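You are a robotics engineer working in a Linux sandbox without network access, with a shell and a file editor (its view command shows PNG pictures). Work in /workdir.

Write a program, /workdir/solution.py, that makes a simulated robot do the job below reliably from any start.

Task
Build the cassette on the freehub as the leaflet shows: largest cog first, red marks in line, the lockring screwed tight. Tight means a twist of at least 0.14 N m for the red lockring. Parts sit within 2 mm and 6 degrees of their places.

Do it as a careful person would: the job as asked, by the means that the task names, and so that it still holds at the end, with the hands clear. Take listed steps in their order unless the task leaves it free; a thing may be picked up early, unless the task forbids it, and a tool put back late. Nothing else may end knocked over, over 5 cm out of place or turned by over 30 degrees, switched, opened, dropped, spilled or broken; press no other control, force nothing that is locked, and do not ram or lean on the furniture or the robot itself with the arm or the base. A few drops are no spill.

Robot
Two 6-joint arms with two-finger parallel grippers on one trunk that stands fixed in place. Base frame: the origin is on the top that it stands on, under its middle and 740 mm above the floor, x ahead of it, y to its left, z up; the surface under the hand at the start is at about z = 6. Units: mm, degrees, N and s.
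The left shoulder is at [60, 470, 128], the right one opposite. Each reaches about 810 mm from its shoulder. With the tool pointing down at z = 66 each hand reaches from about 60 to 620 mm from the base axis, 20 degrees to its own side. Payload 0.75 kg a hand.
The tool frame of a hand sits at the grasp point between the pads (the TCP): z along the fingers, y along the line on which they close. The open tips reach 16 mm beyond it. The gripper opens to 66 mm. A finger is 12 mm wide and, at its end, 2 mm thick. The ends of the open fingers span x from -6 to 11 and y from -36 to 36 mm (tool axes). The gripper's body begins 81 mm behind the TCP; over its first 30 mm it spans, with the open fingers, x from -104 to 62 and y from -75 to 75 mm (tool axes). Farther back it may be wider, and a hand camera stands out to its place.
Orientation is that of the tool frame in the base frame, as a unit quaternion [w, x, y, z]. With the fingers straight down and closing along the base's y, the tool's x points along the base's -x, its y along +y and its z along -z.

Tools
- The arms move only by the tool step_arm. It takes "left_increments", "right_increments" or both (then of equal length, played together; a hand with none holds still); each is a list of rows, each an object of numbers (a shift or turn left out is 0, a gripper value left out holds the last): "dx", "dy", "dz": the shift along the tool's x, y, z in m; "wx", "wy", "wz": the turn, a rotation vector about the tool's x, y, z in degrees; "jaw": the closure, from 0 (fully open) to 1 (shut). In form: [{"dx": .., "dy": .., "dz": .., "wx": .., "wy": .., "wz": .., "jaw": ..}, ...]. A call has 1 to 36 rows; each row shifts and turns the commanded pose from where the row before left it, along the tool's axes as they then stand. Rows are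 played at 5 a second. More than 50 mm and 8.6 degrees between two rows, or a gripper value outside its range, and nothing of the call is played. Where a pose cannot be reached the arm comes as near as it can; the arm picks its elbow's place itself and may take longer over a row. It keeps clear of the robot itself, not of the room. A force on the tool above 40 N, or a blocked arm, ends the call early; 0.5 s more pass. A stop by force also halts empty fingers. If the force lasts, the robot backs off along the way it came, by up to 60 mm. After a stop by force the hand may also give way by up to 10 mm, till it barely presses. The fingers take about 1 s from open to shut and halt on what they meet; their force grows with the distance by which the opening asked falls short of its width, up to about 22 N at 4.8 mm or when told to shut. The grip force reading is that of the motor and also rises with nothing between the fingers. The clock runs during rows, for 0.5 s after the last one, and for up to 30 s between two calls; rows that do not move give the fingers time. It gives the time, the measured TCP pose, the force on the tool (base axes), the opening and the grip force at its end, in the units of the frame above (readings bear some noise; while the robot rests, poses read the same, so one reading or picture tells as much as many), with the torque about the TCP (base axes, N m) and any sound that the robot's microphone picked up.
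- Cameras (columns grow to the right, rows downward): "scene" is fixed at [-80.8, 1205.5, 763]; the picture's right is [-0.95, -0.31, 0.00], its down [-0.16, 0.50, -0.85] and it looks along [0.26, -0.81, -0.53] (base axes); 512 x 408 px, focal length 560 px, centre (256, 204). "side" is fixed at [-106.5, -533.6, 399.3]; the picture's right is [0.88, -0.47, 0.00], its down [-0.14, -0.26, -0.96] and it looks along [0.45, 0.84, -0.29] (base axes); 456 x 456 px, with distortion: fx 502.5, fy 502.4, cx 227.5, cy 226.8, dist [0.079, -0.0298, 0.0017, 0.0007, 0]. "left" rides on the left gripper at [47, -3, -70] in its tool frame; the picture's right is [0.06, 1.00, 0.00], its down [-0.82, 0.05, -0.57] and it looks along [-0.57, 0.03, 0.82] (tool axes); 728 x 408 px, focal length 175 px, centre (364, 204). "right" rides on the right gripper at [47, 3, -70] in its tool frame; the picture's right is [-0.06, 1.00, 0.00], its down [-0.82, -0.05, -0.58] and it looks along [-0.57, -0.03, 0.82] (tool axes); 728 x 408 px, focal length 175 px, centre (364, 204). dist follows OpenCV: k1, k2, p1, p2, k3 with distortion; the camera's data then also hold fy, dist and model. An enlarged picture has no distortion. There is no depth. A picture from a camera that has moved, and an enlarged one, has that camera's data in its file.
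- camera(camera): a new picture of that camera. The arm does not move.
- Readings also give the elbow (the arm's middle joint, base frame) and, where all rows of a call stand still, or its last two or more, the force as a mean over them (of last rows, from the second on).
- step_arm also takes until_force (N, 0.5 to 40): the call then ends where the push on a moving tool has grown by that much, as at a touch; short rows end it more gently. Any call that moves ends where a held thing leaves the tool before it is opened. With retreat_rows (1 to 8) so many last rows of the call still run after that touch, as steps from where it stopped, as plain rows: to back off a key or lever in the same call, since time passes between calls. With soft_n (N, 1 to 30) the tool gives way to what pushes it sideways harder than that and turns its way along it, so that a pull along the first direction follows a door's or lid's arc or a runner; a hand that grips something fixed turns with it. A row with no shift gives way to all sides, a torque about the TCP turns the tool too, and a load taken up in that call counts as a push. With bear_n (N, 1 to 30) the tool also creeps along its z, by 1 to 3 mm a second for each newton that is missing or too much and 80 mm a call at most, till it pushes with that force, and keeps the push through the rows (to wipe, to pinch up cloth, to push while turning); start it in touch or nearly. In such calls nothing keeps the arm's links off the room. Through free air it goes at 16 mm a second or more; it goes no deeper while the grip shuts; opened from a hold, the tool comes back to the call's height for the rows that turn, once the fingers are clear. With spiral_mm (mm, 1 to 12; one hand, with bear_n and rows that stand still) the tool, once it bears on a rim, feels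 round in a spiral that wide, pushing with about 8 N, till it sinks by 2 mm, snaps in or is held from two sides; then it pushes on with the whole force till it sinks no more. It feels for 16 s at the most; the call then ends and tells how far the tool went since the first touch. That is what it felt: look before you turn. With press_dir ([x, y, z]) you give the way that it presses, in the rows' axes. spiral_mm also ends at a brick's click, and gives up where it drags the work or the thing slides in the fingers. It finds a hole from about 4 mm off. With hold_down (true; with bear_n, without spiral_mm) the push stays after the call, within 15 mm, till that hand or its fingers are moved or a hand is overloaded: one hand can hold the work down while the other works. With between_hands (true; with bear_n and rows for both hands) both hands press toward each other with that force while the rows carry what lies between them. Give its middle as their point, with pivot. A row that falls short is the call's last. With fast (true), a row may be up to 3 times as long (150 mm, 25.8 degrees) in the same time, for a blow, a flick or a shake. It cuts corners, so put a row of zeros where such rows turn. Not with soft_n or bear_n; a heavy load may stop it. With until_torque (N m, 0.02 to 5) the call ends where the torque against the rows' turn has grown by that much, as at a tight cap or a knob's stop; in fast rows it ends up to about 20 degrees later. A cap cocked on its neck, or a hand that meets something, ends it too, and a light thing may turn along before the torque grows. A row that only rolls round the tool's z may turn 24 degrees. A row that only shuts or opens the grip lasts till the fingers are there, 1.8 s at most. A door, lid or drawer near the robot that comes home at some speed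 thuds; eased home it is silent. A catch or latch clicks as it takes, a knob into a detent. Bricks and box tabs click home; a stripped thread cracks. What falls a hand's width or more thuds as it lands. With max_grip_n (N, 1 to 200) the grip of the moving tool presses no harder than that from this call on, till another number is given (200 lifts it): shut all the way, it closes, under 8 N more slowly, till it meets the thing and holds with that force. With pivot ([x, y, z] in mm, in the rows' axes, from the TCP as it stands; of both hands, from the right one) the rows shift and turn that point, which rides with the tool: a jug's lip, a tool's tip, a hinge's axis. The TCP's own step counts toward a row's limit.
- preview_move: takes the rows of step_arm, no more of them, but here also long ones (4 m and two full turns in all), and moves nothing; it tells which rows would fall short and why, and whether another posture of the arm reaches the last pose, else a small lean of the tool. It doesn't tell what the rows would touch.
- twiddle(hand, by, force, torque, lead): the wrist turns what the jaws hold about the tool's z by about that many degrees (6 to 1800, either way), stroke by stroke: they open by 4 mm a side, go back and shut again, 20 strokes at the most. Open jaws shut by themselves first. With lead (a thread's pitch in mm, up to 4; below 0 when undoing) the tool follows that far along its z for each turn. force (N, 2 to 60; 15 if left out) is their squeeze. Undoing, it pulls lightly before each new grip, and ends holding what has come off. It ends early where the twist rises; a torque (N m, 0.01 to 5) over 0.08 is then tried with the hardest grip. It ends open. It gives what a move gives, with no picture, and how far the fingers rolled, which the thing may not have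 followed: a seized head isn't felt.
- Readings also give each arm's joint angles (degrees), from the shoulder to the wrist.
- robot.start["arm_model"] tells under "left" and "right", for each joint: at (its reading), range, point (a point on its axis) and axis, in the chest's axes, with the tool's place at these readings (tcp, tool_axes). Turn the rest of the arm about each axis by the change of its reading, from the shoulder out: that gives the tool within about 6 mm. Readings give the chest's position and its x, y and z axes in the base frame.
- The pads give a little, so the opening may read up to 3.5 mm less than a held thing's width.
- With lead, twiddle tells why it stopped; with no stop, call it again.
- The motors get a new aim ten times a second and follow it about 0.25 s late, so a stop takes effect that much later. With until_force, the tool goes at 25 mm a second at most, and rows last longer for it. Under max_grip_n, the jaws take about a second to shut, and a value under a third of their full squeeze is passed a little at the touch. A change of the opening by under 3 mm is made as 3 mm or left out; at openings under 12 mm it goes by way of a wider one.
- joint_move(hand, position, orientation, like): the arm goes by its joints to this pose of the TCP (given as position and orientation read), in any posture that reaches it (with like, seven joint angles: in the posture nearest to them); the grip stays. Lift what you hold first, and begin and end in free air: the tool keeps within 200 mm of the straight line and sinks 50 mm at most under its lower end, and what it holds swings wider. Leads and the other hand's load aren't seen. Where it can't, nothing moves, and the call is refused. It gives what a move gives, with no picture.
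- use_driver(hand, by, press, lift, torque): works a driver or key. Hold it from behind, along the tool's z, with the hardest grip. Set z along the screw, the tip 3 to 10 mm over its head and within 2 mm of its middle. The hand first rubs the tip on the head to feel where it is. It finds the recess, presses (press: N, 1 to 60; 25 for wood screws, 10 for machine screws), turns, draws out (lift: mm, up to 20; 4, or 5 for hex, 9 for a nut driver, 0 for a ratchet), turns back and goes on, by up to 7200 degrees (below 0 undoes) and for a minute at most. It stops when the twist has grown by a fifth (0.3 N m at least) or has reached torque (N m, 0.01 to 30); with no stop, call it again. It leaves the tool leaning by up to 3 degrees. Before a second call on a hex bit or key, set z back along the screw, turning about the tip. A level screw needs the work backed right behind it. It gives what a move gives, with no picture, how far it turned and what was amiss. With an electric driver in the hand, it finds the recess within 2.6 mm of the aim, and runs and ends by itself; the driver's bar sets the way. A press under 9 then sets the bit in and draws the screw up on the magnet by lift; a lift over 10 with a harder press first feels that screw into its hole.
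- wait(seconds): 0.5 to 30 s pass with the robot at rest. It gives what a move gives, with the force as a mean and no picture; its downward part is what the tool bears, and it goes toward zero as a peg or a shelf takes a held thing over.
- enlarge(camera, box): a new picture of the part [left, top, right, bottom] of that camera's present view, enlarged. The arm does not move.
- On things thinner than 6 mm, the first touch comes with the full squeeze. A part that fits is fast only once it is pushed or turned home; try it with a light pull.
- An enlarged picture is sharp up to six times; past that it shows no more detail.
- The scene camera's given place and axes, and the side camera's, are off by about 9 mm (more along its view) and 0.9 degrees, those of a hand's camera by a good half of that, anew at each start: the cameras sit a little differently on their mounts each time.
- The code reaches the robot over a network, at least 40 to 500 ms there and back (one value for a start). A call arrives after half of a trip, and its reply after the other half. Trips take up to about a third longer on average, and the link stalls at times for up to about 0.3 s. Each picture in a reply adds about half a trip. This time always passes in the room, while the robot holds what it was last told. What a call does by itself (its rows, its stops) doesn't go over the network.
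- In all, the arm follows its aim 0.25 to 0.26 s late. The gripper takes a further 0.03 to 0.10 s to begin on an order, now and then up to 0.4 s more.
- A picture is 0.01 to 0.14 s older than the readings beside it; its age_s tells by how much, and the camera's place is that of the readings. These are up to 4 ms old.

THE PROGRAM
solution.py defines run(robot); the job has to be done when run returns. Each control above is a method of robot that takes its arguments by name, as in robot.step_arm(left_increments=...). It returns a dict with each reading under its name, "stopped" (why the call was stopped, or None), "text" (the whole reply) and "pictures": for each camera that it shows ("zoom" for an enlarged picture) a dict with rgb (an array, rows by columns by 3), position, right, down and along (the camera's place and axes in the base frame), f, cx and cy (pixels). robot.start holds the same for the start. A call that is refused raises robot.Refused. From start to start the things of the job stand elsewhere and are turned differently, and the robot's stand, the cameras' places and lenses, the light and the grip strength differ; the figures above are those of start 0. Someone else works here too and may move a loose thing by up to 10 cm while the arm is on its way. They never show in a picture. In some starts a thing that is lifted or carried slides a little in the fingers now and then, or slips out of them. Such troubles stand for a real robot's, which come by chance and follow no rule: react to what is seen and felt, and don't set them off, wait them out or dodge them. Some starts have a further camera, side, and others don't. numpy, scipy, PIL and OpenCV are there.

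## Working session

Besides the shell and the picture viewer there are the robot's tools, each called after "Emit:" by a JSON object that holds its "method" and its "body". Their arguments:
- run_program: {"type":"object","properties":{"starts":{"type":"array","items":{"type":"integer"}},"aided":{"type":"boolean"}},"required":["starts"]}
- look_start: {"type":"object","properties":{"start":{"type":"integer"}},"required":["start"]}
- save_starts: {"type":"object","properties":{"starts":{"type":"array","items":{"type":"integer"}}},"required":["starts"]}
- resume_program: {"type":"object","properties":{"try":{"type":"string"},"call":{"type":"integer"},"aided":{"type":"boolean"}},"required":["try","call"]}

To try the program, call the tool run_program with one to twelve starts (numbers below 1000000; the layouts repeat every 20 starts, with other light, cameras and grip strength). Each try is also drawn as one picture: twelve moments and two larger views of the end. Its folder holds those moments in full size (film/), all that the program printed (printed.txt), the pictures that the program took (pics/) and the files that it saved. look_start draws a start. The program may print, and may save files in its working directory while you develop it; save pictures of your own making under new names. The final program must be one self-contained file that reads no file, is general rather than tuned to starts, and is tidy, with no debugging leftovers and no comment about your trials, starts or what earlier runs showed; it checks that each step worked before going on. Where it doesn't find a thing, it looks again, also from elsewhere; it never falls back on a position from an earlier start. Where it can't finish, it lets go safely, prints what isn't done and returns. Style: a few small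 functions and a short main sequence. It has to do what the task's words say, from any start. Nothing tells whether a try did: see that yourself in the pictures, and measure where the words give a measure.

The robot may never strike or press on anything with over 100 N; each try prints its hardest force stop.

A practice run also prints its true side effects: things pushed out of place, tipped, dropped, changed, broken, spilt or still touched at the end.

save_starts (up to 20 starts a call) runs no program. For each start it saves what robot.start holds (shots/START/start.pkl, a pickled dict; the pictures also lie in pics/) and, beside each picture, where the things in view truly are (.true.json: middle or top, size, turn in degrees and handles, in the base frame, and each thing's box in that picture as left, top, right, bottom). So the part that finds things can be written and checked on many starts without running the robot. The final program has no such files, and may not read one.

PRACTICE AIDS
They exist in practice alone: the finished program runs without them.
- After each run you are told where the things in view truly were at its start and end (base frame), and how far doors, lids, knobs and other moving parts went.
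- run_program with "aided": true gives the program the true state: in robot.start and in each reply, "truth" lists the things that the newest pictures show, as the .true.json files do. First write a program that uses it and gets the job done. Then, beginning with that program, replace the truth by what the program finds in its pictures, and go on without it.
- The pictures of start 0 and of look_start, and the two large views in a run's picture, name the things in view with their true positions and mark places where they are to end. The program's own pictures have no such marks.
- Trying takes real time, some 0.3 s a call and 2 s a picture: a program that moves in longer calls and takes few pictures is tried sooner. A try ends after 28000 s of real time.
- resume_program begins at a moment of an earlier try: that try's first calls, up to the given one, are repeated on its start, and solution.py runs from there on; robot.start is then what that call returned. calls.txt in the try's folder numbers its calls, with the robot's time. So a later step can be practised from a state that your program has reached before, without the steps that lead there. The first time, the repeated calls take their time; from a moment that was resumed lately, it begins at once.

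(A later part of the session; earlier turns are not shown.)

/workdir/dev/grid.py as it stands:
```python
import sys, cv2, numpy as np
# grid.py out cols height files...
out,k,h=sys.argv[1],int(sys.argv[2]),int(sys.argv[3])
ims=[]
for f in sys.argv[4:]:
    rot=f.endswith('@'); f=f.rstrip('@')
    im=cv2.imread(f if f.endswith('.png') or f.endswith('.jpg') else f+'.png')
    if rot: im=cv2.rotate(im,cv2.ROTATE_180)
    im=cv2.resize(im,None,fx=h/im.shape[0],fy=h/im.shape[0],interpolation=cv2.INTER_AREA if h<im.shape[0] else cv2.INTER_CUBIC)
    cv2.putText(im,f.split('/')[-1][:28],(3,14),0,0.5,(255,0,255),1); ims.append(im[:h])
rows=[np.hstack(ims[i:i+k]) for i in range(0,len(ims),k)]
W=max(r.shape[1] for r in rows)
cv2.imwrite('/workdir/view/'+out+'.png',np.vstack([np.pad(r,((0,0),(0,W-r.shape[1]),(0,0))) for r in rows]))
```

```bash
cd /workdir; sed -n 420,760p v2/final.py
```

```text
        for _ in range(12):
            if self.force[2] < force:
                self.settle(moved(goal, [0, 0, (self.tool @ held - goal)[2, 3] - 1.5]), held, 1, 0.7, 1)

    def ease(self, goal, held, within, height=1.0):
        """Bring it onto the pose finely: under a pull too weak to make them slip, the joints creep."""
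        self.settle(goal, held, 1, height, 7)
        for _ in range(35):
            outward = turn(0, 0, bearing(self.read[:3, 3] - self.shoulder))
            miss = offset(goal, self.tool @ held)[:3] @ outward
            if norm(miss[:2]) < within:
                return True
            pull = np.clip(miss * [30, 6, 1], -CREEP, CREEP)
            lead = outward @ ((pull + self.force @ outward) / STIFFNESS)
            if not self.play(self.rows(moved(self.aim, lead)) + [{'dx': 0.0}] * int(2 + 8 * min(1, norm(miss[:2])))):
                break
        return False

    def jaws(self, gap, **options):
        self.shut = gap == 0
        return self.play([{'jaw': float(np.clip(1 - gap / 66, 0, 1))}, {'dx': 0.0}], **options)

    def enlarged(self, box):
        return self.robot.enlarge(camera=self.side, box=[int(b) for b in box])['pictures']['zoom']

    def close_up(self, points):
        wide = Picture(self.robot.start['pictures'][self.side], self.tool @ self.camera)
        u, size = wide.pixels(points), np.array(wide.image.shape[1::-1])
        low = np.clip(u.min(0), 0, size - 40)
        return self.enlarged(np.r_[low, np.clip(u.max(0), low + 40, size)])

    def picture(self, shot):
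        pic = Picture(shot, self.tool @ self.camera)
        finger = np.vstack([FINGER, FINGER[[1, 3]] + 2.6 * (FINGER[[0, 4]] - FINGER[[1, 3]])]) + [0, self.gap / 2, 0]
        for side in (1, -1):
            pic.hide(apply(self.tool, finger * [1, side, 1]))
        return pic

    def look(self, W, radius, depth=0):
        """A picture enlarged round a disc or a cylinder, with the fingers blanked out."""
        return self.picture(self.close_up(apply(W, np.vstack([polar(radius, ROUND), polar(radius, ROUND, -depth)]))))

    def see(self, part, W, span, tilts=(), heights=(0,)):
        """Look for a part within some span of a pose; gives its pose and the share of its outline that fits."""
        return self.look(W, part.radius + span + 3).locate(part, W, span, tilts, heights, 0.5 if span < 10 else 0.8)

    def calibrate(self):
        """Find where the camera truly sits on the hand, from the open fingers."""
        outline = lambda eye: finger_outline(self.gap)
        pic = Picture(self.robot.camera(camera=self.side)['pictures'][self.side], self.camera)
        guesses = [pic.search(outline, pose([0, 0, z]), 20, step=1)[0] for z in range(-16, 17, 4)]
        fits = [pic.fit(outline, guess, (3, 3, 3, .3, .3, .3), 2) for guess in guesses]
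        self.camera = inv(max(fits, key=lambda found: found[1])[0]) @ self.camera
        pic = Picture(self.close_up(apply(self.tool, outline(None)[:, :3])), self.camera)
        fingers, share = pic.fit(outline, np.eye(4), (2, 2, 2, .4, .4, .4), 1)
        self.camera = inv(fingers) @ self.camera
        return share


TIPS = pose(TIP, DOWN)
VANTAGES = [(x, y) for x in (90, 200, 330, 450) for y in (0, 200, 400)]
REST = {'left': pose([300, 400, 240], DOWN), 'right': pose([300, -330, 260], DOWN)}
BULK = np.array([[-43, -22, 87], [-43, 22, 87], [0, -80, 77], [0, 80, 77]])
OUTWARD = (0, 10, 20, 30, 40)
MAST = 140
WIDEST, SNUG, SHALLOW = 33, 29, 3.5
MEETING = pose([280, 0, 230], turn(-90, 0, 0))
SLANT = 24
TWIST = 0.15


class Bench:
    """The freehub, the height of the stack on it, the parts that wait on their pegs, and all pegs."""

    def __init__(self):
        self.hub, self.top, self.stock, self.pegs = None, SEAT, [], []
        self.back, self.edge, self.depot, self.missed = np.inf, -np.inf, None, []

    def views(self, hand, near):
        """Overhead pictures, the nearest to a pose first, with the waiting parts blanked out."""
        for x, y in sorted(VANTAGES, key=lambda spot: norm(spot - near[:2, 3])):
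            hand.travel(pose([max(x, 200), y, 200], turn(0, 20 * (x < 200), 0) @ DOWN))
            pic = hand.picture(hand.enlarged([182, 0, 546, 204]))
            for part, W in self.stock:
                pic.hide(apply(W, polar(part.radius - 2, ROUND)))
            yield pic, pose([*(pic.lens[:2, 3] + 80 * pic.lens[:2, 2]), 0])

    def take_stock(self, hand, parts):
        missing = list(parts)
        for pic, under in self.views(hand, self.hub):
            for part in list(missing):
                W, share = pic.locate(part, under, 200, (), (22,), 1)
                if share > 0.85 and 10 < W[2, 3] < 32:
                    pic.hide(apply(W, polar(part.radius + 3, ROUND)))
                    if all(apart(W, peg) > 35 for peg in self.pegs):
                        missing.remove(part)
                        self.stock.append((part, W))
                        self.pegs.append(W)
            if not missing:
                break
        if not self.stock:
            raise Failure('no parts are in sight')
        self.stock.sort(key=lambda entry: entry[1][:2, 3] @ [1, -0.3])
        self.back, self.edge = max(W[0, 3] for W in self.pegs), min(W[1, 3] for W in self.pegs)

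    def draw(self, part):
        """Strike a part off the stock, and give its pose; the freehub's if it is not in stock."""
        for i, (kind, W) in enumerate(self.stock):
            if kind == part:
                del self.stock[i]
                return pose(W[:3, 3])
        return self.hub

    def clearance(self, point, W):
        """How far a point is from the nearest higher thing, other than what stands in the middle of a pose."""
        things = [(M, 19, 23) for M in self.pegs] + [(M, part.radius, 23) for part, M in self.stock]
        things += [(self.hub, 44, 5), (self.hub, 40 - (self.top - SEAT) / 2.4, TOP + self.top), (self.hub, 18, TOP)]
        return min([norm(point[:2] - M[:2, 3]) - radius for M, radius, top in things
                    if top > point[2] and apart(M, W) > 10] + [99])

    def ledge(self, part):
        """The height at which fingers that hold a part meet the stack; a cog is wider than the spacer under it."""
        return self.top - SPACER.height * bool(part.teeth)

    def trespass(self, points):
        """How far points reach past the right of the pegs, where other people's things stand."""
        return np.minimum(self.edge - 85 - points[:, 1], self.back + 20 - points[:, 0]).clip(0).sum()


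def see_hub(hand, hub, span=6, guesses=(np.eye(4),)):
    """Look at the freehub from in front with an empty hand; gives the picture, the freehub's pose and its fit."""
    hand.travel(hub @ pose([-35, 0, 30]) @ inv(TIPS))
    pic = hand.look(hub, 46 + span, -FOOT)
    found, share = pic.fit(hub_outline, pic.search(hub_outline, hub, span, guesses)[0], (4, 4, 4, 3, 3, 3), 3)
    if share > 0.5:
        hub = hand.level(found)
        pic.lens = hand.tool @ hand.camera
    return pic, hub, share


def find_hub(hand, bench):
    for pic, under in bench.views(hand, hand.tool):
        W, share = pic.locate(HUB_FOOT, under, 200, (), (TOP + FOOT,), 1)
        if share > 0.6:
            hub = see_hub(hand, pose([*W[:2, 3], TOP]), 30, variants((-12, 0, 12), (3, 6, 9), (-6, 0, 6)))[1]
            pic, hub, share = see_hub(hand, hub)
            if share > 0.6:
                return hub
    raise Failure('the freehub is not in sight')


def close_look(hand, bench, part, W, span=22):
    """Look at a part that is thought to lie near a pose."""
    height = max(W[2, 3], TOP * (apart(W, bench.hub) < 70), 45 * (W[0, 3] > bench.back)) + 45
    for slant in OUTWARD:
        facing = hand.within_reach(pose([*W[:2, 3], height], turn(0, slant, 0)) @ inv(TIPS)) @ TIPS
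        goal = pose(W[:3, 3], facing[:3, :3]) @ pose([0, 0, height - W[2, 3]]) @ inv(TIPS)
        if all(hand.reaches(moved(goal, [-10, 0, up])) for up in (0, 70)):
            break
    hand.travel(goal)
    pic = hand.look(W, part.radius + span + 3)
    found, share = pic.locate(part, W, span, (), (-5, 0, 5), 0.8)
    if share < 0.85:
        found, share = pic.locate(part, pose(W[:3, 3]), span, (15, 30, 45), (-12, -4, 4), 1)
    return found if share > 0.55 else None


def guesses(hand, bench, part, near, doubt):
    """Where a part may lie: where it was last known, against the freehub, or anywhere else on the bench."""
    if near[2, 3] < 40:
        yield near
    for pic, under in bench.views(hand, near):
        pic.hide(apply(bench.hub, np.vstack([polar(21, ROUND, z) for z in (SEAT, bench.top)])))
        searches = [(under, 170, (), (3, 12, 21), 1), (under, 170, (15, 30), (10, 20), 1.4)]
        if apart(under, bench.hub) < 110:
            searches.append((bench.hub, 60, (15, 30, 45), range(-4, -56, -12), 1.4))
        for search in searches:
            W, share = pic.locate(part, *search)
            if share > (0.45 if W[0, 3] < bench.back + 20 else 0.65 - doubt):
                yield W


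def find_depot(left, right, bench):
    """Show the right hand the shim, and from that a bare place in front of the pegs where it can hand things over."""
    left.travel(REST['left'])
    W = next((W for part, W in bench.stock if part is SHIM), bench.pegs[0])
    seen = close_look(right, bench, SHIM, W, 35)
    W = W if seen is None else right.level(seen)
    x = min(peg[0, 3] for peg in bench.pegs) - 85
    bench.depot = pose([x, max(W[1, 3], np.sqrt(max(0, MAST ** 2 - x ** 2))), W[2, 3] - 22], turn(0, 0, 75))
    right.back = bench.back
    right.travel(REST['right'])


def fetch(left, right, bench, part, W):
    """Have the right hand bring a part to the depot; gives where to look for it next, or None if it is not there."""
    left.travel(REST['left'])
    W = close_look(right, bench, part, W, 90)
    held = None if W is None else take(right, bench, part, W)
    if held is not None:
        W = bench.depot @ pose([0, 0, part.height])
        right.go(right.tool @ pose([0, 0, -60]))
        set_down(right, part, W, aligned(held, TIPS))
    right.travel(REST['right'])
    return W


def find(left, right, bench, part, near):
    """Where a part lies, brought within the left hand's reach if need be."""
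    for doubt in (0, 0.07, 0.12, 0.15):
        for W in guesses(left, bench, part, near, doubt):
            far = W[0, 3] > bench.back + 25 or W[1, 3] < 0 and tilt(left.within_reach(pose(W[:3, 3], DOWN))) > SLANT
            seen = fetch(left, right, bench, part, W) if far else close_look(left, bench, part, W, 30)
            if seen is not None and not far:
                return seen
            if seen is not None:
                near = seen
                break
    raise Failure(f'the {part.name} is not in sight')


def unpeg(hand, part, W):
    """Tip a cog up with one slanted finger and shove it half off its peg, so that a finger finds room in its bore."""
    across = turn(0, 0, bearing(W[:3, 3] - hand.shoulder))
    side = -1 if W[:3, 2] @ across[:, 1] > 0.15 else 1
    face = TIPS @ pose([0, 33 * side, 8])
    frame = pose(W[:3, 3], across)
    beside = lambda inward, up: frame @ pose([0, side * (part.radius + 4 - inward), up - 2], turn(-20 * side, 0, 0))
    hand.go(beside(-12, 35) @ inv(face))
    hand.settle(beside(-6, 17), face, 1.5, 2)
    seen, share = hand.see(part, W, 9, (), (-4, 0, 4))
    frame = pose(seen[:3, 3], across) if share > 0.7 else frame
    hand.settle(beside(-2.5, 7), face, 1.2, 2)
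    hand.settle(beside(0, 0), face, 1, 1, 6)
    hand.jaws(48, max_grip_n=3)
    for inward, up in ((0, 4), (1, 8), (8, 10), (21, 11), (12, 18)):
        hand.settle(beside(inward, up), face, 1.5, 1.2)
    hand.lift(20)
    hand.jaws(66)
    return frame @ pose([0, -25 * side, -2], turn(20 * side, 0, 0))


def finger_corners(gap):
    """The corners of both fingers, from the middle between their ends: four at the ends, and the rest higher up."""
    corners = [(-5, 1, 0), (5, 1, 0), (-8, 1, 15), (11, 1, 15), (-8, 8, 15), (11, 8, 15)]
    return np.array([[x, side * (gap / 2 + y), z] for x, y, z in corners for side in (1, -1)])


def holds(part, wide):
    """Where the middle between the fingers may lie, and their gap: astride a wide part's wall, or else across it."""
    if wide:
        return [(side * (BORE + part.radius - 1) / 2, part.radius - BORE + 8) for side in (1, -1)]
    return [(0, min(66, 2 * part.radius + room)) for room in (20, 10)]


def grips(hand, bench, part, W, slant):
    """Ways to take a part: their cost, the fingertips' pose, their gap, and how deep they go."""
    propped = any(apart(W, M) < 35 for M in bench.pegs + [bench.hub])
    wide = part.radius > (WIDEST if propped else SNUG)
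    square = tilt(W) < (32 if wide else 0 if propped else 4)
    depth = 6 if wide else 7.5 if part is LOCKRING else 6.5
    floor = apply(W, polar(part.radius, ROUND, -part.height))[:, 2].min()
    for way in range(-110, 111, 10):
        for middle, gap in holds(part, wide):
            G = W @ spin(0, 0, way) @ pose([0, middle, 0])
            heading, slope = bearing(G[:3, 0]), np.degrees(np.arcsin(G[2, 1]))
            upright = pose(G[:3, 3], turn(0, 0, heading) @ turn(slope - np.clip(slope, -12, 12), 0, 0))
            wanted = moved(G if square else upright, [0, 0, 30]) @ spin(0, slant, 0) @ inv(TIPS)
            reached = hand.within_reach(wanted, -wanted[:3, 1])
            tips = pose(G[:3, 3], (reached @ TIPS)[:3, :3])
            corners, trespass = apply(tips, finger_corners(gap)), bench.trespass(apply(tips, BULK))
            if norm((reached - wanted)[:3, 3]) > 8 or abs(heading) > 110 or trespass > 25:
                continue
            room = corners[:, 2].min() - floor if floor < 12 or not propped else 99
            lowest = apply(inv(W) @ tips, finger_corners(0))[:, 2].min()
            over_stack = part.height + lowest - bench.ledge(part) - 1.5 * (not part.teeth)
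            deep = min(depth + part.radius / 2 * abs((inv(W) @ tips)[2, 1]), room - 0.5, max(SHALLOW, over_stack))
            cost = (abs(heading) + abs(way) * bool(part.teeth)) / 4 + 2 * tilt(inv(W) @ tips) - gap / 2
            cost += 8 * max(0, depth + 1.5 - room) + 8 * propped * max(0, (G - W)[2, 3]) + 3 * abs(slope) * (not wide)
            cost += sum(4 * max(0, 6 - bench.clearance(corner - deep * W[:3, 2], W)) for corner in corners)
            cost += 2 * trespass + 5 * max(0, tilt(tips) - 40)
            cost += sum(30 * np.exp(-norm(offset(tips, M) / [15, 15, 15, 60, 60, 25]) ** 2) for M in bench.missed)
            yield cost, tips, gap, deep


def choose_grip(hand, bench, part, W):
    """The best grip that the arm can reach, with the fingertips' frame in the part's own."""
    for slant in OUTWARD:
        for _, tips, gap, depth in sorted(grips(hand, bench, part, W, slant), key=lambda grip: grip[0])[:6]:
            if hand.reaches(moved(tips, [-4, 0, -depth - 8]) @ inv(TIPS)):
                return inv(W) @ tips, gap, depth
    raise Failure(f'the {part.name} lies out of reach')


def in_hand(hand, part, held, pic=None):
    """See how a part now sits in the hand; None if it is not there."""
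    pic = pic or hand.look(hand.tool @ held, part.radius + 12)
    W, share = pic.locate(part, hand.tool @ held, 5, (5, 10), (-6, -3, 0))
    if share < 0.6:
        W, share = pic.locate(part, hand.tool @ held, 10, (12, 24, 36), range(-12, 7, 6), 0.8)
    return inv(hand.tool) @ W if hand.gap > 10 and share > 0.45 else None


def grasp(hand, part, W, grip, gap, depth, slack):
    """Close in on a part, looking again on the way, and shut the fingers; gives its pose in the hand, or None."""
    over = lambda up, aside=0: W @ pose([*(-aside * grip[:2, 0]), up]) @ grip
    hand.go(over(30) @ inv(TIPS))
    hand.jaws(gap)
    for up, span, tilts, heights in ((14, 9, (5, 10), (-4, 0, 4)), (7, 3, (), (0,))):
        hand.settle(over(up), TIPS)
        seen, share = hand.see(part, W, span, tilts, heights)
        if share < 0.5:
            seen, share = hand.see(part, W, 20, (10,), (-8, 0, 8))
        if share < 0.5:
            return None
        W, grip = seen, inv(seen) @ aligned(seen, W) @ grip
    if part.radius > SNUG and gap > 2 * SNUG:
        hand.settle(over(6, 16), TIPS, 1.5, 2, 3)
        hand.settle(over(-depth, 16), TIPS, 1, 1)
    hand.settle(over(-depth if depth >= SHALLOW else 1), TIPS, 1, 0.7, 11)
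    if depth < SHALLOW:
        hand.bear(over(0), TIPS, 11)
    if norm((over(-depth) - hand.tool @ TIPS)[:3, 3]) < slack:
        hand.jaws(0, max_grip_n=200)
    return inv(hand.tool) @ W if hand.shut and hand.gap > 10 else None


def take(hand, bench, part, W):
    """Pick a part up; gives its pose in the hand, or None."""
    grip, gap, depth = choose_grip(hand, bench, part, W)
    held, origin = grasp(hand, part, W, grip, gap, depth, 4 + len(bench.missed)), hand.tool
    if held is not None and hand.lift(22, 5):
        held = in_hand(hand, part, held)
        if held is not None:
            return held if part.teeth else aligned(held, TIPS)
        hand.go(moved(origin, [0, 0, 6]))
    bench.missed.append(W @ grip)
    let_go(hand)


def let_go(hand):
```

```bash
cd /workdir; sed -n 760,1041p v2/final.py
```

```text
def let_go(hand):
    if hand.shut:
        hand.jaws(hand.gap + 18)
    hand.lift(20)
    hand.jaws(66)


def set_down(hand, part, W, held):
    hand.travel(moved(W, [0, 0, 25]) @ inv(held))
    seen = in_hand(hand, part, held)
    held = held if seen is None else aligned(seen, held)
    hand.settle(moved(W, [0, 0, 12]), held, 1.5, 2)
    hand.settle(moved(W, [0, 0, 2]), held, 1.5, 1.5)
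    let_go(hand)


def hand_over(left, right, part, held):
    """Offer a cog to the right hand, which grips it from its other side; gives its pose in that hand, or None."""
    left.travel(REST['left'])
    left.travel(MEETING @ inv(aligned(held, TIPS)))
    facing = MEETING @ spin(180, 0, 0) @ spin(0, 0, 90)
    right.travel(facing @ pose([0, 0, 65]) @ inv(TIPS))
    W, share = right.see(part, facing, 50, (8,), range(-24, 25, 8))
    middle, gap = holds(part, part.radius > SNUG)[0]
    grip = inv(W) @ aligned(W, facing) @ pose([0, middle, 0])
    return grasp(right, part, W, grip, gap, 6, 3) if share > 0.5 and left.gap > 10 else None


def turn_over(left, right, bench, part, held):
    """Lay a cog that is face down on the depot: turned over by the right hand, or as it is if that can't take it."""
    taken = hand_over(left, right, part, held) if tilt(inv(TIPS) @ held) < 15 else None
    holder, other, held = (left, right, held) if taken is None else (right, left, taken)
    other.jaws(other.gap + 12 * other.shut)
    other.go(other.tool @ pose([0, 0, -60]))
    other.jaws(66)
    for hand in other, holder:
        hand.travel(REST[hand.side])
    spot = pose(bench.depot[:3, 3] + [0, 0, part.height], turn(0, 0, 75 * (holder is right)))
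    set_down(holder, part, spot, aligned(held, TIPS))
    right.travel(REST['right'])
    return spot


def carry(hand, hub, part, held):
    """Carry a part low to the freehub's side and then up over it; False if it has left the hand."""
    for step in (25, 12, 8):
        W = hand.tool @ held
        away = (W[:3, 3] - hub[:3, 3]) * [1, 1, 0]
        inward, low = -away * max(0, 1 - (part.radius + 60) / norm(away)), [0, 0, max(0, 68 - W[2, 3])]
        way = [moved(W, low), moved(W, inward + low), moved(W, inward + [0, 0, TOP + 32 + part.height - W[2, 3]])]
        there = hand.go(*[M @ inv(held) for M in way + [hub @ pose([0, 0, part.height + 32])]], step=step)
        if there or hand.gap < 10:
            return hand.gap > 10
    return False


def headroom(bench, part, held, gap, centred):
    """How high over the freehub's top to hold a part, so that the fingers meet neither its rim nor the stack."""
    tips = apply(inv(held), TIP + np.outer([1, -1], [0, gap / 2, 0]))
    up = 1.5 + max([0] + [-z - part.height for x, y, z in tips if np.hypot(x, y) < 19])
    if centred and not part.teeth:
        up = -2 if part is LOCKRING else -0.4
    lowest = apply(inv(held) @ TIPS, finger_corners(gap))[:, 2].min()
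    return max(up, bench.ledge(part) + 1 - part.height - lowest)


def centre(hand, bench, part, held):
    """Centre a part just over the freehub; False if it is not seen in the hand."""
    hub, crown = bench.hub, cog(11).outline(None) + np.eye(10)[2] * bench.top
    over = lambda up: hub @ pose([0.15 * (not part.teeth), 0, part.height + up])
    outline = (lambda eye: np.vstack([hub_outline(eye), crown])) if part is LOCKRING else hub_outline
    hand.settle(over(12), held, 1, 2)
    for k in range(8):
        pic = hand.look(hub, 50, -FOOT)
        W, share = pic.fit(part.outline, hand.tool @ held, (1, 1, 1, 1, 1, 1 if part.teeth else 0.1), 1.5, part.rough)
        unmoved = k and share > 0.6 * part.clarity and hand.gap > 10
        held = inv(hand.tool) @ W if unmoved else in_hand(hand, part, held, pic)
        if held is None:
            return False
        W = hand.tool @ held
        body = apply(W, np.vstack([polar(part.radius + 0.5, ROUND, z) for z in (0, -min(part.height, 6))]))
        pic.hide(body) if part is LOCKRING else pic.hide(body, apply(W, polar(BORE, ROUND, -1)))
        guess = pic.search(outline, hub, 8, variants(heights=(-3, 0, 3)))[0] if k == 0 else hub
        hub = pic.fit(outline, guess, (2, 2, 2, 1, 1, 0.5))[0]
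        up = headroom(bench, part, held, hand.gap, k and apart(W, hub) < 1.3)
        miss, slack = offset(W, over(up)), 0.45 if part is LOCKRING else 0.25 if part.teeth else 0.3
        if max(norm(miss[:2]) / slack, abs(miss[2]) / 1.3, norm(miss[3:]) / 2.5) < max(1, k / 4):
            break
        hand.ease(over(up), held, slack - 0.1) if k else hand.settle(over(up), held, 0.7, 1, 7)
    return True


def inspect(hand, bench, part):
    """Look at the freehub. Gives whether the part is seated, and else the pose in which it hangs on it, if it does."""
    pic, bench.hub, share = see_hub(hand, bench.hub)
    hub, top = bench.hub, bench.top + part.height
    if part is LOCKRING:
        W, share = pic.locate(part, hub, 12, (6, 12, 18), range(4, 15, 2), 0.7)
        miss = offset(W, hub)
        return share > 0.55 and norm(miss[:2]) < 2.5 and miss[2] < 8.5 and tilt(W) < 5, W if share > 0.55 else None
    whole, home = pic.image.copy(), hub @ pose([0, 0, top])
    pic.hide(apply(hub, np.vstack([polar(17.3, ROUND), polar(17.3, ROUND, top)])))
    W = pic.search(part.outline, home, 0, variants(tooth_turns(part)))[0]
    W, share = pic.fit(part.outline, W, (0.4, 0.4, 1.5, 1, 1, 3 if part.teeth else 0.1), 1)
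    if share > (0.4 if part.teeth else 0.2) and abs(W[2, 3] - home[2, 3]) < 1.5 and tilt(W) < 2:
        return True, W
    pic.image = whole
    W, share = pic.locate(part, hub, 3, (9, 18), np.arange(2, top - 1, -3), 0.7)
    if share < 0.65:
        steep = pic.locate(part, hub, 15, (15, 30, 45), (1, -5, -11), 1)
        W, share = max((W, share), steep, key=lambda found: found[1])
    return False, W if share > 0.45 else None


def slope_frame(hub, W):
    """A level frame on the freehub's top whose y runs up or down the slope of a pose, and the way uphill."""
    way = bearing(W[2, :2] @ W[:2, :2].T if tilt(W) > 2 else (hub - W)[:2, 3])
    return pose(hub[:3, 3], turn(0, 0, way % 180 - 90)), polar(1, [way])[0]


def spread(hand, hub, W):
    """Open the fingers within a part that has caught on the freehub's top, and so draw its high side over the rim."""
    frame, uphill = slope_frame(hub, W)
    hand.go(moved(frame, [0, 0, 45]) @ inv(TIPS))
    hand.jaws(4)
    hand.settle(moved(frame, -4 * uphill + [0, 0, 8]), TIPS, 1.5, 2)
    hand.settle(moved(frame, [0, 0, 1.2]), TIPS, 0.8, 0.5, 6)
    hand.jaws(31)
    hand.lift(20)


def press(hand, bench, part, W):
    """Level a part that hangs askew with two fingertips, drawing it toward its high side and turning it into line."""
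    hub, (frame, uphill) = bench.hub, slope_frame(bench.hub, W)
    twist = np.clip(1.3 * bearing((inv(W) @ hub)[:3, 0]), -20, 20) * bool(part.teeth)
    W = W if part.teeth else moved(frame, [0, 0, np.clip((W - hub)[2, 3], bench.top, -4)])
    off = apart(hub, W) + bool(part.teeth)
    over = lambda z, aside, turned=0: pose(W[:3, 3] + aside * uphill + [0, 0, z], turn(0, 0, turned) @ frame[:3, :3])
    above = max(28, hub[2, 3] - W[2, 3] + 10)
    hand.jaws(np.clip(2 * part.radius - 16, 38, 46))
    hand.go(over(above + 8, 0) @ inv(TIPS))
    hand.settle(over(14, 0), TIPS, 1.5, 2)
    if part.teeth:
        seen, share = hand.see(part, W, 6)
        W = moved(W, seen[:3, 3] - W[:3, 3]) if share > 0.5 else W
    lowest = max(-3, hub[2, 3] + bench.top + part.height - W[2, 3])
    for z, aside, turned in ((7, -1, 0), (1.5, 0, 0), (0, off + 0.5, 0), (lowest, off, twist)):
        hand.settle(over(z, aside, turned), TIPS, 1, 1, 3)
    hand.go(over(above, 0) @ inv(TIPS))


def stroke(hand, twists):
    """Turn the wrist on, pressing lightly, until the lockring resists; gives how far, and whether it did."""
    start = hand.joints[-1]
    for angle, step in [(24, 3)] + 6 * [(42, 9)]:
        if not 1 < hand.force[2] < 7:
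            hand.push([0, 0, np.clip((hand.force[2] - 4) / 1.5, -4, 4)])
        stopped = not hand.roll(angle, step, until_torque=TWIST + 0.07)
        twists.append(hand.twist)
        if hand.gap < 30 or stopped or hand.twist > np.median(twists) + TWIST:
            return start - hand.joints[-1], True
    return start - hand.joints[-1], False


def tighten(hand, W):
    """Screw the lockring home; True once it has stood the twist twice running, with a fresh grip between."""
    grip, twists, firm = pose([2, 0, TIP[2]], DOWN), [], False
    over = lambda up: pose(W[:3, 3] + [0, 0, up], turn(0, 0, bearing((hand.tool @ TIPS)[:3, 0])))
    for _ in range(12):
        if not 30 < hand.gap < 56:
            hand.go(over(12) @ inv(grip))
        hand.jaws(54)
        hand.push([0, 0, 4])
        hand.roll(hand.joints[-1] - 140, 22)
        for up in (2, -4.5) if (hand.tool @ grip - W)[2, 3] > 3 else (-4.5,):
            seen, share = hand.see(LOCKRING, W, 5, (), (-2, 0, 2))
            if share > 0.6 and (tilt(seen) > 6 or (seen - W)[2, 3] > 2.5):
                return False
            W = seen if share > 0.6 else W
            hand.settle(over(up), grip, 0.8, 0.6, 11)
        hand.jaws(0, max_grip_n=200)
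        if not 30 < hand.gap < 40:
            continue
        was_firm, (angle, firm) = firm, stroke(hand, twists)
        if was_firm and firm and angle < 70:
            return True
    return False


def seat(hand, bench, part, delivered):
    """Check that a part has slid home, and help it down where it hangs; gives what the last inspection gave."""
    for helped in range(7):
        seated, hung = inspect(hand, bench, part)
        if seated or part is LOCKRING or helped == 6 or hung is None and (helped > 1 or not delivered):
            return seated, hung
        W = bench.hub @ pose([0, 0, -4], turn(0, -15, 0)) if hung is None else hung
        W = moved(W, 0, [0, 0, 90 * (helped % 2) * (hung is None or not part.teeth)])
        caught = hung is None or tilt(W) > 25 or apart(W, bench.hub) > 5
        if caught or not part.teeth:
            spread(hand, bench.hub, W)
        if not caught or not part.teeth:
            press(hand, bench, part, W)
        hand.jaws(66)


def deliver(hand, bench, part, origin, held):
    """Release a part over the freehub, or put it back if it sits badly in the hand; gives where it left the hand."""
    if carry(hand, bench.hub, part, held) and centre(hand, bench, part, held) or hand.gap < 10:
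        origin = hand.tool
        let_go(hand)
    else:
        set_down(hand, part, origin, held)
    return origin


def fit_part(left, right, bench, part, hung=None):
    """Get one part onto the stack, from the bench or from where it hangs on the freehub; gives its pose there."""
    W = home = bench.draw(part)
    bench.missed = []
    for _ in range(16):
        W = find(left, right, bench, part, W) if hung is None else hung
        peg = min(bench.pegs, key=lambda peg: apart(peg, W))
        if part.radius > WIDEST and apart(peg, W) < (25 if tilt(W) < 9 else 14):
            peg[:3, 3] = (W if tilt(W) < 9 else peg)[:3, 3]
            W = unpeg(left, part, W)
            continue
        face_down = part.teeth and apart(W, home) > 40 and left.look(W, part.radius).mark(part, W) is None
        held = take(left, bench, part, W)
        if held is not None and face_down:
            W, hung = turn_over(left, right, bench, part, held), None
            continue
        if held is not None:
            W = deliver(left, bench, part, W, held)
        if held is not None or hung is not None:
            seated, hung = seat(left, bench, part, apart(W, bench.hub) < 45)
            if seated:
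                bench.top = (hung - bench.hub)[2, 3] if part.teeth else bench.top + part.height - 0.1
                return hung
    raise Failure(f'the {part.name} does not go on')


def screw_on(left, right, bench):
    """Set the lockring on and tighten it; set it on anew if it has missed the thread."""
    seated, W = False, None
    for _ in range(4):
        tight = tighten(left, W if seated else fit_part(left, right, bench, LOCKRING, W))
        let_go(left)
        left.roll(left.joints[-1] - 45, 22)
        seated, W = inspect(left, bench, LOCKRING)
        if tight and seated and (W - bench.hub)[2, 3] < 5:
            return
    raise Failure('the lockring does not get tight')


def withdraw(hand):
    """Lower and let go of whatever the hand still holds, and take the hand out of the way."""
    try:
        if hand.shut:
            hand.push([0, 0, 30 - hand.read[2, 3]], 10, until_force=15)
            let_go(hand)
        hand.travel(REST[hand.side])
    except (Failure, hand.robot.Refused) as failure:
        print(f'The {hand.side} hand may not be clear: {failure}')


def run(robot):
    left, right, bench = Hand(robot, 'left'), Hand(robot, 'right', 580), Bench()
    left.calibrate()
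    right.calibrate()
    try:
        right.travel(REST['right'])
        bench.hub = find_hub(left, bench)
        parts = [SHIM] + [part for teeth in range(19, 10, -1) for part in (cog(teeth), SPACER)][:-1]
        bench.take_stock(left, parts)
        find_depot(left, right, bench)
        for part in parts:
            fit_part(left, right, bench, part)
        screw_on(left, right, bench)
    except (Failure, robot.Refused) as failure:
        print(f'The cassette is not finished: {failure}.')
    withdraw(right)
    withdraw(left)
```

```bash
cd /workdir; cat v2/sh.sh; grep -n "STOP:\|STOP left" runs/061_start89/log.txt | head -3; sed -n '/c265/,/c353/p' runs/061_start89/log.txt | cut -c1-200 | head -80; ls runs/061_start89/
```

```text
# sh.sh run start from-regex n : short log
awk -v re="$3" '$0~re{on=1} on' /workdir/runs/$1_start$2/log.txt | grep -vE "scan.*\] 0(\.[0-3][0-9]*)? |   held|  hub" | sed -E 's/ +/ /g; s/\[ /[/g; s/(\.[0-9])[0-9]+([] ])/\1\2/g; s/ grip \[.*\]//; s/stopped in row/row/; s/the commanded pose is now the measured one//' | cut -c1-${5:-100} | head -$4
119:   STOP left stopped in row 2 (left hand): the force on the tool passed its limit at 45 N (the readings are from after the stop); the commanded pose is now the measured one [305.8, 207.1, 89.2] 
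120:   STOP left stopped in row 3 (left hand): the force on the tool passed its limit at 44 N (the readings are from after the stop); the commanded pose is now the measured one [308.3, 206.8, 90.5] 
121:   STOP left stopped in row 2 (left hand): the force on the tool passed its limit at 56 N (the readings are from after the stop); the commanded pose is now the measured one [309.0, 206.9, 90.2] 
001_hub.jpg
002_found.jpg
003_found.jpg
004_near.jpg
005_lifted.jpg
006_held.jpg
007_hubtop.jpg
008_seat.jpg
009_found.jpg
010_found.jpg
011_near.jpg
012_lifted.jpg
013_held.jpg
014_hubtop.jpg
015_seat.jpg
016_found.jpg
017_near.jpg
018_lifted.jpg
019_held.jpg
020_hubtop.jpg
021_seat.jpg
022_found.jpg
023_found.jpg
024_near.jpg
025_lifted.jpg
026_held.jpg
027_hubtop.jpg
028_seat.jpg
029_hung.jpg
030_seat.jpg
031_found.jpg
032_near.jpg
033_lifted.jpg
034_held.jpg
035_hubtop.jpg
036_seat.jpg
037_hung.jpg
038_seat.jpg
039_found.jpg
040_found.jpg
041_near.jpg
042_lifted.jpg
043_held.jpg
044_hubtop.jpg
045_seat.jpg
046_found.jpg
047_near.jpg
048_lifted.jpg
049_held.jpg
050_hubtop.jpg
051_seat.jpg
052_found.jpg
053_found.jpg
054_near.jpg
055_lifted.jpg
056_held.jpg
057_hubtop.jpg
058_seat.jpg
059_found.jpg
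060_near.jpg
061_lifted.jpg
062_held.jpg
063_hubtop.jpg
064_seat.jpg
065_found.jpg
066_near.jpg
067_lifted.jpg
068_held.jpg
069_hubtop.jpg
070_seat.jpg
071_found.jpg
072_near.jpg
073_lifted.jpg
074_held.jpg
075_hubtop.jpg
076_seat.jpg
077_found.jpg
078_near.jpg
079_lifted.jpg
080_held.jpg
081_hubtop.jpg
082_seat.jpg
083_found.jpg
084_near.jpg
085_lifted.jpg
086_held.jpg
087_hubtop.jpg
088_seat.jpg
089_found.jpg
090_near.jpg
091_lifted.jpg
092_held.jpg
093_hubtop.jpg
094_seat.jpg
095_found.jpg
096_near.jpg
097_lifted.jpg
098_held.jpg
099_hubtop.jpg
100_seat.jpg
101_found.jpg
102_near.jpg
103_lifted.jpg
104_held.jpg
105_hubtop.jpg
106_seat.jpg
107_found.jpg
108_near.jpg
109_lifted.jpg
110_held.jpg
111_hubtop.jpg
112_seat.jpg
113_found.jpg
114_near.jpg
115_lifted.jpg
116_held.jpg
117_hubtop.jpg
118_seat.jpg
119_scan.jpg
120_scan.jpg
121_scan.jpg
122_scan.jpg
123_scan.jpg
124_scan.jpg
125_scan.jpg
126_scan.jpg
127_scan.jpg
128_scan.jpg
129_scan.jpg
130_found.jpg
131_near.jpg
132_lifted.jpg
133_held.jpg
134_hubtop.jpg
135_lock.jpg
136_stroke.jpg
137_stroke.jpg
138_stroke.jpg
139_stroke.jpg
140_stroke.jpg
141_lock.jpg
calls.txt
film
film.png
kept.pkl
log.txt
pics
printed.txt
solution.py
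trace.pkl
```

```bash
cd /workdir; sed -n 104,135p runs/061_start89/log.txt | cut -c1-200; python dev/grid.py out 3 420 runs/061_start89/03[4-8]*.jpg runs/061_start89/030*.jpg
```

```text
  down 6.6 [-0.78 -0.43  0.03] [-0.6  0.3  1.6] 
  lifted [-0.05  0.04  5.95  0.57  0.83  0.01] 1.09 40.2 #33
   held [-0.05  0.    6.    0.83  0.93  0.01] 1.07 #34
   hub [305.4  210.43  72.33  -0.04  -0.67   1.79] 0.7 miss [ 1.01 -0.62 11.6   0.01  0.26 -0.11] 290 
   held [-0.06 -0.01  5.96  1.02  1.05  0.01] 0.75 
   hub [305.67 210.18  72.39   0.05  -0.64   1.91] 0.68 miss [-1.57  0.79 -2.39  0.1   0.35  0.11] 297 #35
   held [-0.1   0.01  6.    0.8   0.78  0.01] 0.81 
   hub [305.53 210.33  72.23  -0.07  -0.75   1.88] 0.65 miss [-0.01 -0.08  2.18 -0.21 -0.17  0.13] 305 
   held [-0.13 -0.02  6.03  0.87  0.6   0.01] 0.8 
   hub [305.5  210.33  72.57   0.08  -0.81   1.95] 0.72 miss [ 0.01 -0.04 -1.23  0.06 -0.39 -0.05] 319 
  RELEASE spacer [ 0.01 -0.04 -1.23  0.06 -0.39 -0.05] up -0.4 tool [-0.73 -1.82  1.88] 3 
  hub [304.45 210.71  72.47   0.    -0.     1.84] 0.82 
  SEAT spacer [ 0.05  0.01  0.15  0.    0.02 -0.  ] 0.0 #36
  HUNG [  2.1    0.07 -31.06   0.12   1.12   0.07] 0.48 #37
  spread [-0.48 -1.44  0.86] [ 1.6 -1.   4.2] 
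   STOP left stopped in row 2 (left hand): the force on the tool passed its limit at 45 N (the readings are from after the stop); the commanded pose is now the measured one [305.8, 207.1, 89.2] 
   STOP left stopped in row 3 (left hand): the force on the tool passed its limit at 44 N (the readings are from after the stop); the commanded pose is now the measured one [308.3, 206.8, 90.5] 
   STOP left stopped in row 2 (left hand): the force on the tool passed its limit at 56 N (the readings are from after the stop); the commanded pose is now the measured one [309.0, 206.9, 90.2] 
  press 7 [ -4.67  -0.18 -23.87] [-2.1  1.6  0.2] 
   STOP left stopped in row 3 (left hand): the force on the tool passed its limit at 59 N (the readings are from after the stop); the commanded pose is now the measured one [309.5, 206.8, 90.1] 
  press 1.5 [ -6.74  -0.12 -29.37] [-0.1  1.3  2.1] 
   STOP left stopped in row 3 (left hand): the force on the tool passed its limit at 58 N (the readings are from after the stop); the commanded pose is now the measured one [311.4, 206.9, 90.1] 
  press 0 [ -9.02  -0.41 -30.86] [-1.5  2.8  1.2] 
   STOP left stopped in row 3 (left hand): the force on the tool passed its limit at 56 N (the readings are from after the stop); the commanded pose is now the measured one [312.3, 207.2, 90.3] 
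  press 2.6 [ -9.74  -0.25 -28.47] [-0.1  0.3  0.1] 
  hub [304.31 210.56  72.56  -0.    -0.     1.77] 0.83 
  SEAT spacer [ 0.32  0.23  1.13  0.13  0.04 -0.  ] 0.31 #38
17-tooth cog 0 654.1 353 
  found [352.83 463.22  20.85   0.25  -2.95   8.13] 1.0 #39
  under [ 0.23  0.31  1.04  0.09 -0.18 -0.08] 
17-tooth cog 1 694.8 385 
  found [355.91 435.99  18.68  19.5   -3.41  11.59] 0.99 #40
```

View /workdir/view/out.png

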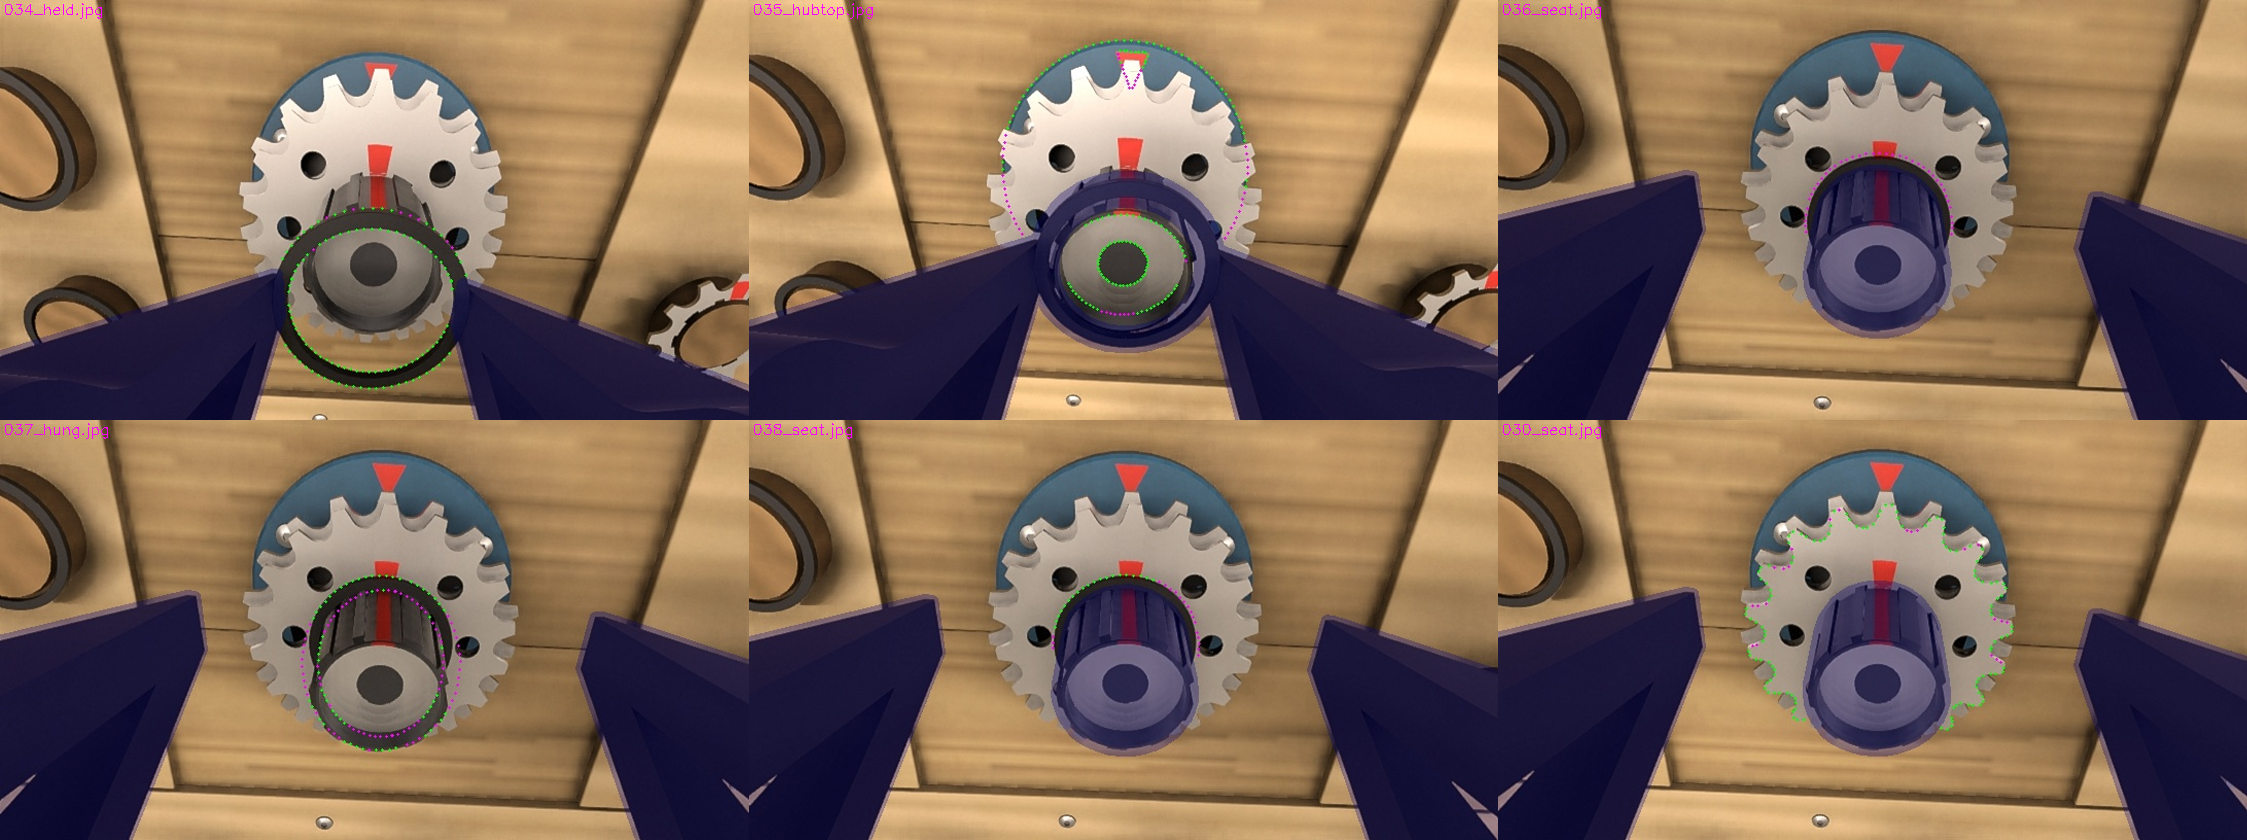

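```bash
cd /workdir; sh v2/sh.sh 061 88 "^15-tooth" 70 150; grep -h "SEAT spacer" runs/0{52,58,61}_start*/log.txt | awk '{print $(NF-1)}' | sort -n | awk '{a[NR]=$1} END{print NR; for(i=1;i<=25;i++) printf "%s ", a[i]; print ""; print a[int(NR/2)]}'
```

```text
15-tooth cog 0 925.7 448 
 found [404.9 44.4 21.0 0.3 -0.2 0.2] 1.0 #63
 near [404.8 44.0 21.1 0.3 -0.2 0.0] 0.9 
 near [404.7 44. 20.9 0.2 -0.2 0.1 ] 0.8 #64
 down 6.6 [-0.7 -0.1 0.1 ] [13.7 -17.4 -4. ] 
 STOP left row 5 (left hand): the force on the tool passed its limit at 52 N (the readings are from after the stop);  [408.0, 43.7, 35.9] 
 no grip 35.8 
15-tooth cog 1 960.8 468 
 found [405.0 33.3 19.8 24.7 2.0 -12.7] 0.8 #65
 near [406.7 34.0 18.9 24.6 1.8 -13.0] 0.7 
 near [406.1 33.3 18.9 24.5 1.8 -12.9] 0.7 #66
 down 6.7 [-0.2 0.4 0.2] [-1.3 2.3 2.9] 
 lifted [5.4 0.0 5.9 20.1 25.9 76.8] 0.8 61.9 #67
 RELEASE 15-tooth cog [0.1 0.1 0.1 -0.2 0.3 0.0] up 1.5 tool [-20.5 -26.1 -80.5] 4 
 SEAT 15-tooth cog [-0.0 -0.0 -0.0 -0.2 0.0 10.4] 0.1 #70
 HUNG [-4.9 -1.7 -10.7 12.5 1.2 -4.9] 0.2 #71
 spread [-1.2 0.9 -1.5 ] [6. -6.1 8.2] 
 SEAT 15-tooth cog [-0.1 0.2 -0.0 0.1 -0.0 11.0] 0.2 #72
 HUNG [-4.0 -0.4 -15.4 5.3 -8.0 0.0] 0.2 #73
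 spread [0.3 0.1 -1.3 ] [-5.6 7.6 -0.7] 
 SEAT 15-tooth cog [-0.1 0.2 -0.1 -0.0 -0.1 10.9] 0.1 #74
 HUNG [-2.9 1.2 -17.3 -2.1 0.4 6.6] 0.2 #75
15-tooth cog 2 1242.0 599 
 scan [207.6 280.4 4.6 5.0 -0.5 -10.0] 1.0 #76
 found [201.2 281.6 5.0 5.8 0.1 -11.0] 1.0 #77
 near [199.9 280.2 5.1 5.8 0.4 -11.1 ] 0.9 
 near [200.1 280.3 4.9 5.9 0.3 -11.1] 0.8 #78
 STOP left row 2 (left hand): the force on the tool passed its limit at 40 N (the readings are from after the stop);  [207.2, 300.7, 22.1] 
 down 5.6 [-2.5 2.1 -3.3 ] [-0.4 1.7 2.6] 
 lifted [-2.1 -24.0 2.1 -0.1 0.2 -9.9] 0.9 14.2 #79
 facing [-8.3 -5.3 -14.4 3.4 4.5 -153.6 ] 0.9 [48.3, 11.0, 0.0, 121.2, 125.5, 54.3, -53.9] [40.3, -0.7, 0.0, 130.9, 118.8, 59.8, -140.1] #80
 near [285.5 13.9 223.6 79.0 52.7 -46.1] 0.7 
 near [285.9 13.3 223.7 79.2 52.6 -46.2] 0.7 #81
 down 6 [0.6 0.2 0.4] [-6.7 -8.1 1. ] 
 taken 15.4 14.2 [-4.6 -6. 3.1] [-6.2 8.3 3.4] 
 set down [87.9 111.2 6.7 0.0 -0.5 74.7] [-0.4 26.2 3.9] 15.4 
15-tooth cog 3 1327.1 643 
 found [92.3 103.0 2.8 -0.7 -1.2 -85.1] 1.0 #82
 near [93.3 104.1 1.7 -0.6 -1.2 -85.2] 0.9 
 near [92.9 104.6 1.6 -0.6 -1.1 -85.2] 0.8 #83
 down 2.2 [0.2 -0.1 -1.0] [-2.2 10.4 11.8] 
 lifted [0.2 23.6 1.3 0.0 0.1 -80.8] 0.8 15.2 #84
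 RELEASE 15-tooth cog [0.1 0.1 0.0 -0.5 0.0 0.0] up 1.5 tool [-0.5 0.1 77.1] 2 
 SEAT 15-tooth cog [-0.2 0.2 -0.1 -0.0 -0.1 -0.4] 0.7 #87
spacer 0 1463.9 691 
 found [245.9 -41.6 21.0 -0.6 -0.6 0. ] 1.1 #88
 near [245.3 -41.5 22.1 -0.4 -0.3 0.0] 1.0 
 near [245.4 -41.4 21.8 -0.5 -0.3 0.0] 1.1 #89
 down 6.6 [0.6 0.2 0.3] [1.2 -1.6 4.9] 
 lifted [0.8 0.1 6.7 -0.7 0.8 0.1] 1.0 40.0 #90
 RELEASE spacer [0.0 0.0 0.0 -0.4 -0.6 0.1] up -0.4 tool [0.3 -1.4 -3.4] 4 
 SEAT spacer [0.2 -0.0 0.9 0.0 -0.0 0. ] 0.3 #93
14-tooth cog 0 1618.8 761 
 found [402.8 467.6 20.8 0.8 1.7 -10.7] 1.0 #94
 near [403.2 466.3 20.8 0.6 2.0 -11.0] 0.9 
 near [404.1 466.1 20.4 0.7 1.8 -10.9] 0.8 #95
 down 6.7 [1.4 0.1 0.5 ] [2.2 0. -6.7] 
 lifted [1.9 0.0 7.5 0.7 1.6 -0.2] 0.8 57.8 #96
 RELEASE 14-tooth cog [-0. 0.2 0.0 -0.5 -0.3 0.1 ] up 1.5 tool [-0.9 -1.8 -3.2] 3 
 SEAT 14-tooth cog [-0.0 -0.1 -0.0 -0. -0.2 -0.8] 0.6 #99
spacer 0 1721.3 812 
 found [316.4 99. 20.7 -0.0 -0.1 -0. ] 1.1 #100
 near [315.9 98.8 21.0 -0.1 -0.1 -0. ] 1.1 
 near [315.8 98.9 21.0 -0.0 -0.1 -0. ] 1.1 #101
 down 6.5 [-0.2 -0.2 -0.1 ] [0.9 -0.1 4.8] 
 lifted [-0.3 0.1 6.7 -0.4 -0.4 -0. ] 1.1 40.0 #102
 RELEASE spacer [-0.1 0.1 0.3 -0.6 0.0 0.0] up -0.4 tool [-0.0 0.2 -3.4] 2 
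 SEAT spacer [0.2 -0.0 0.5 -0.4 0.1 -0. ] 0.3 #105
13-tooth cog 0 1816.0 857 
 found [192.8 471.1 21.9 1.1 1.6 -3.4] 0.9 #106
247
0.0 0.0 0.0 0.01 0.07 0.08 0.14 0.24 0.25 0.25 0.25 0.25 0.26 0.26 0.26 0.26 0.26 0.26 0.28 0.28 0.28 0.28 0.28 0.28 0.28 
0.32
```

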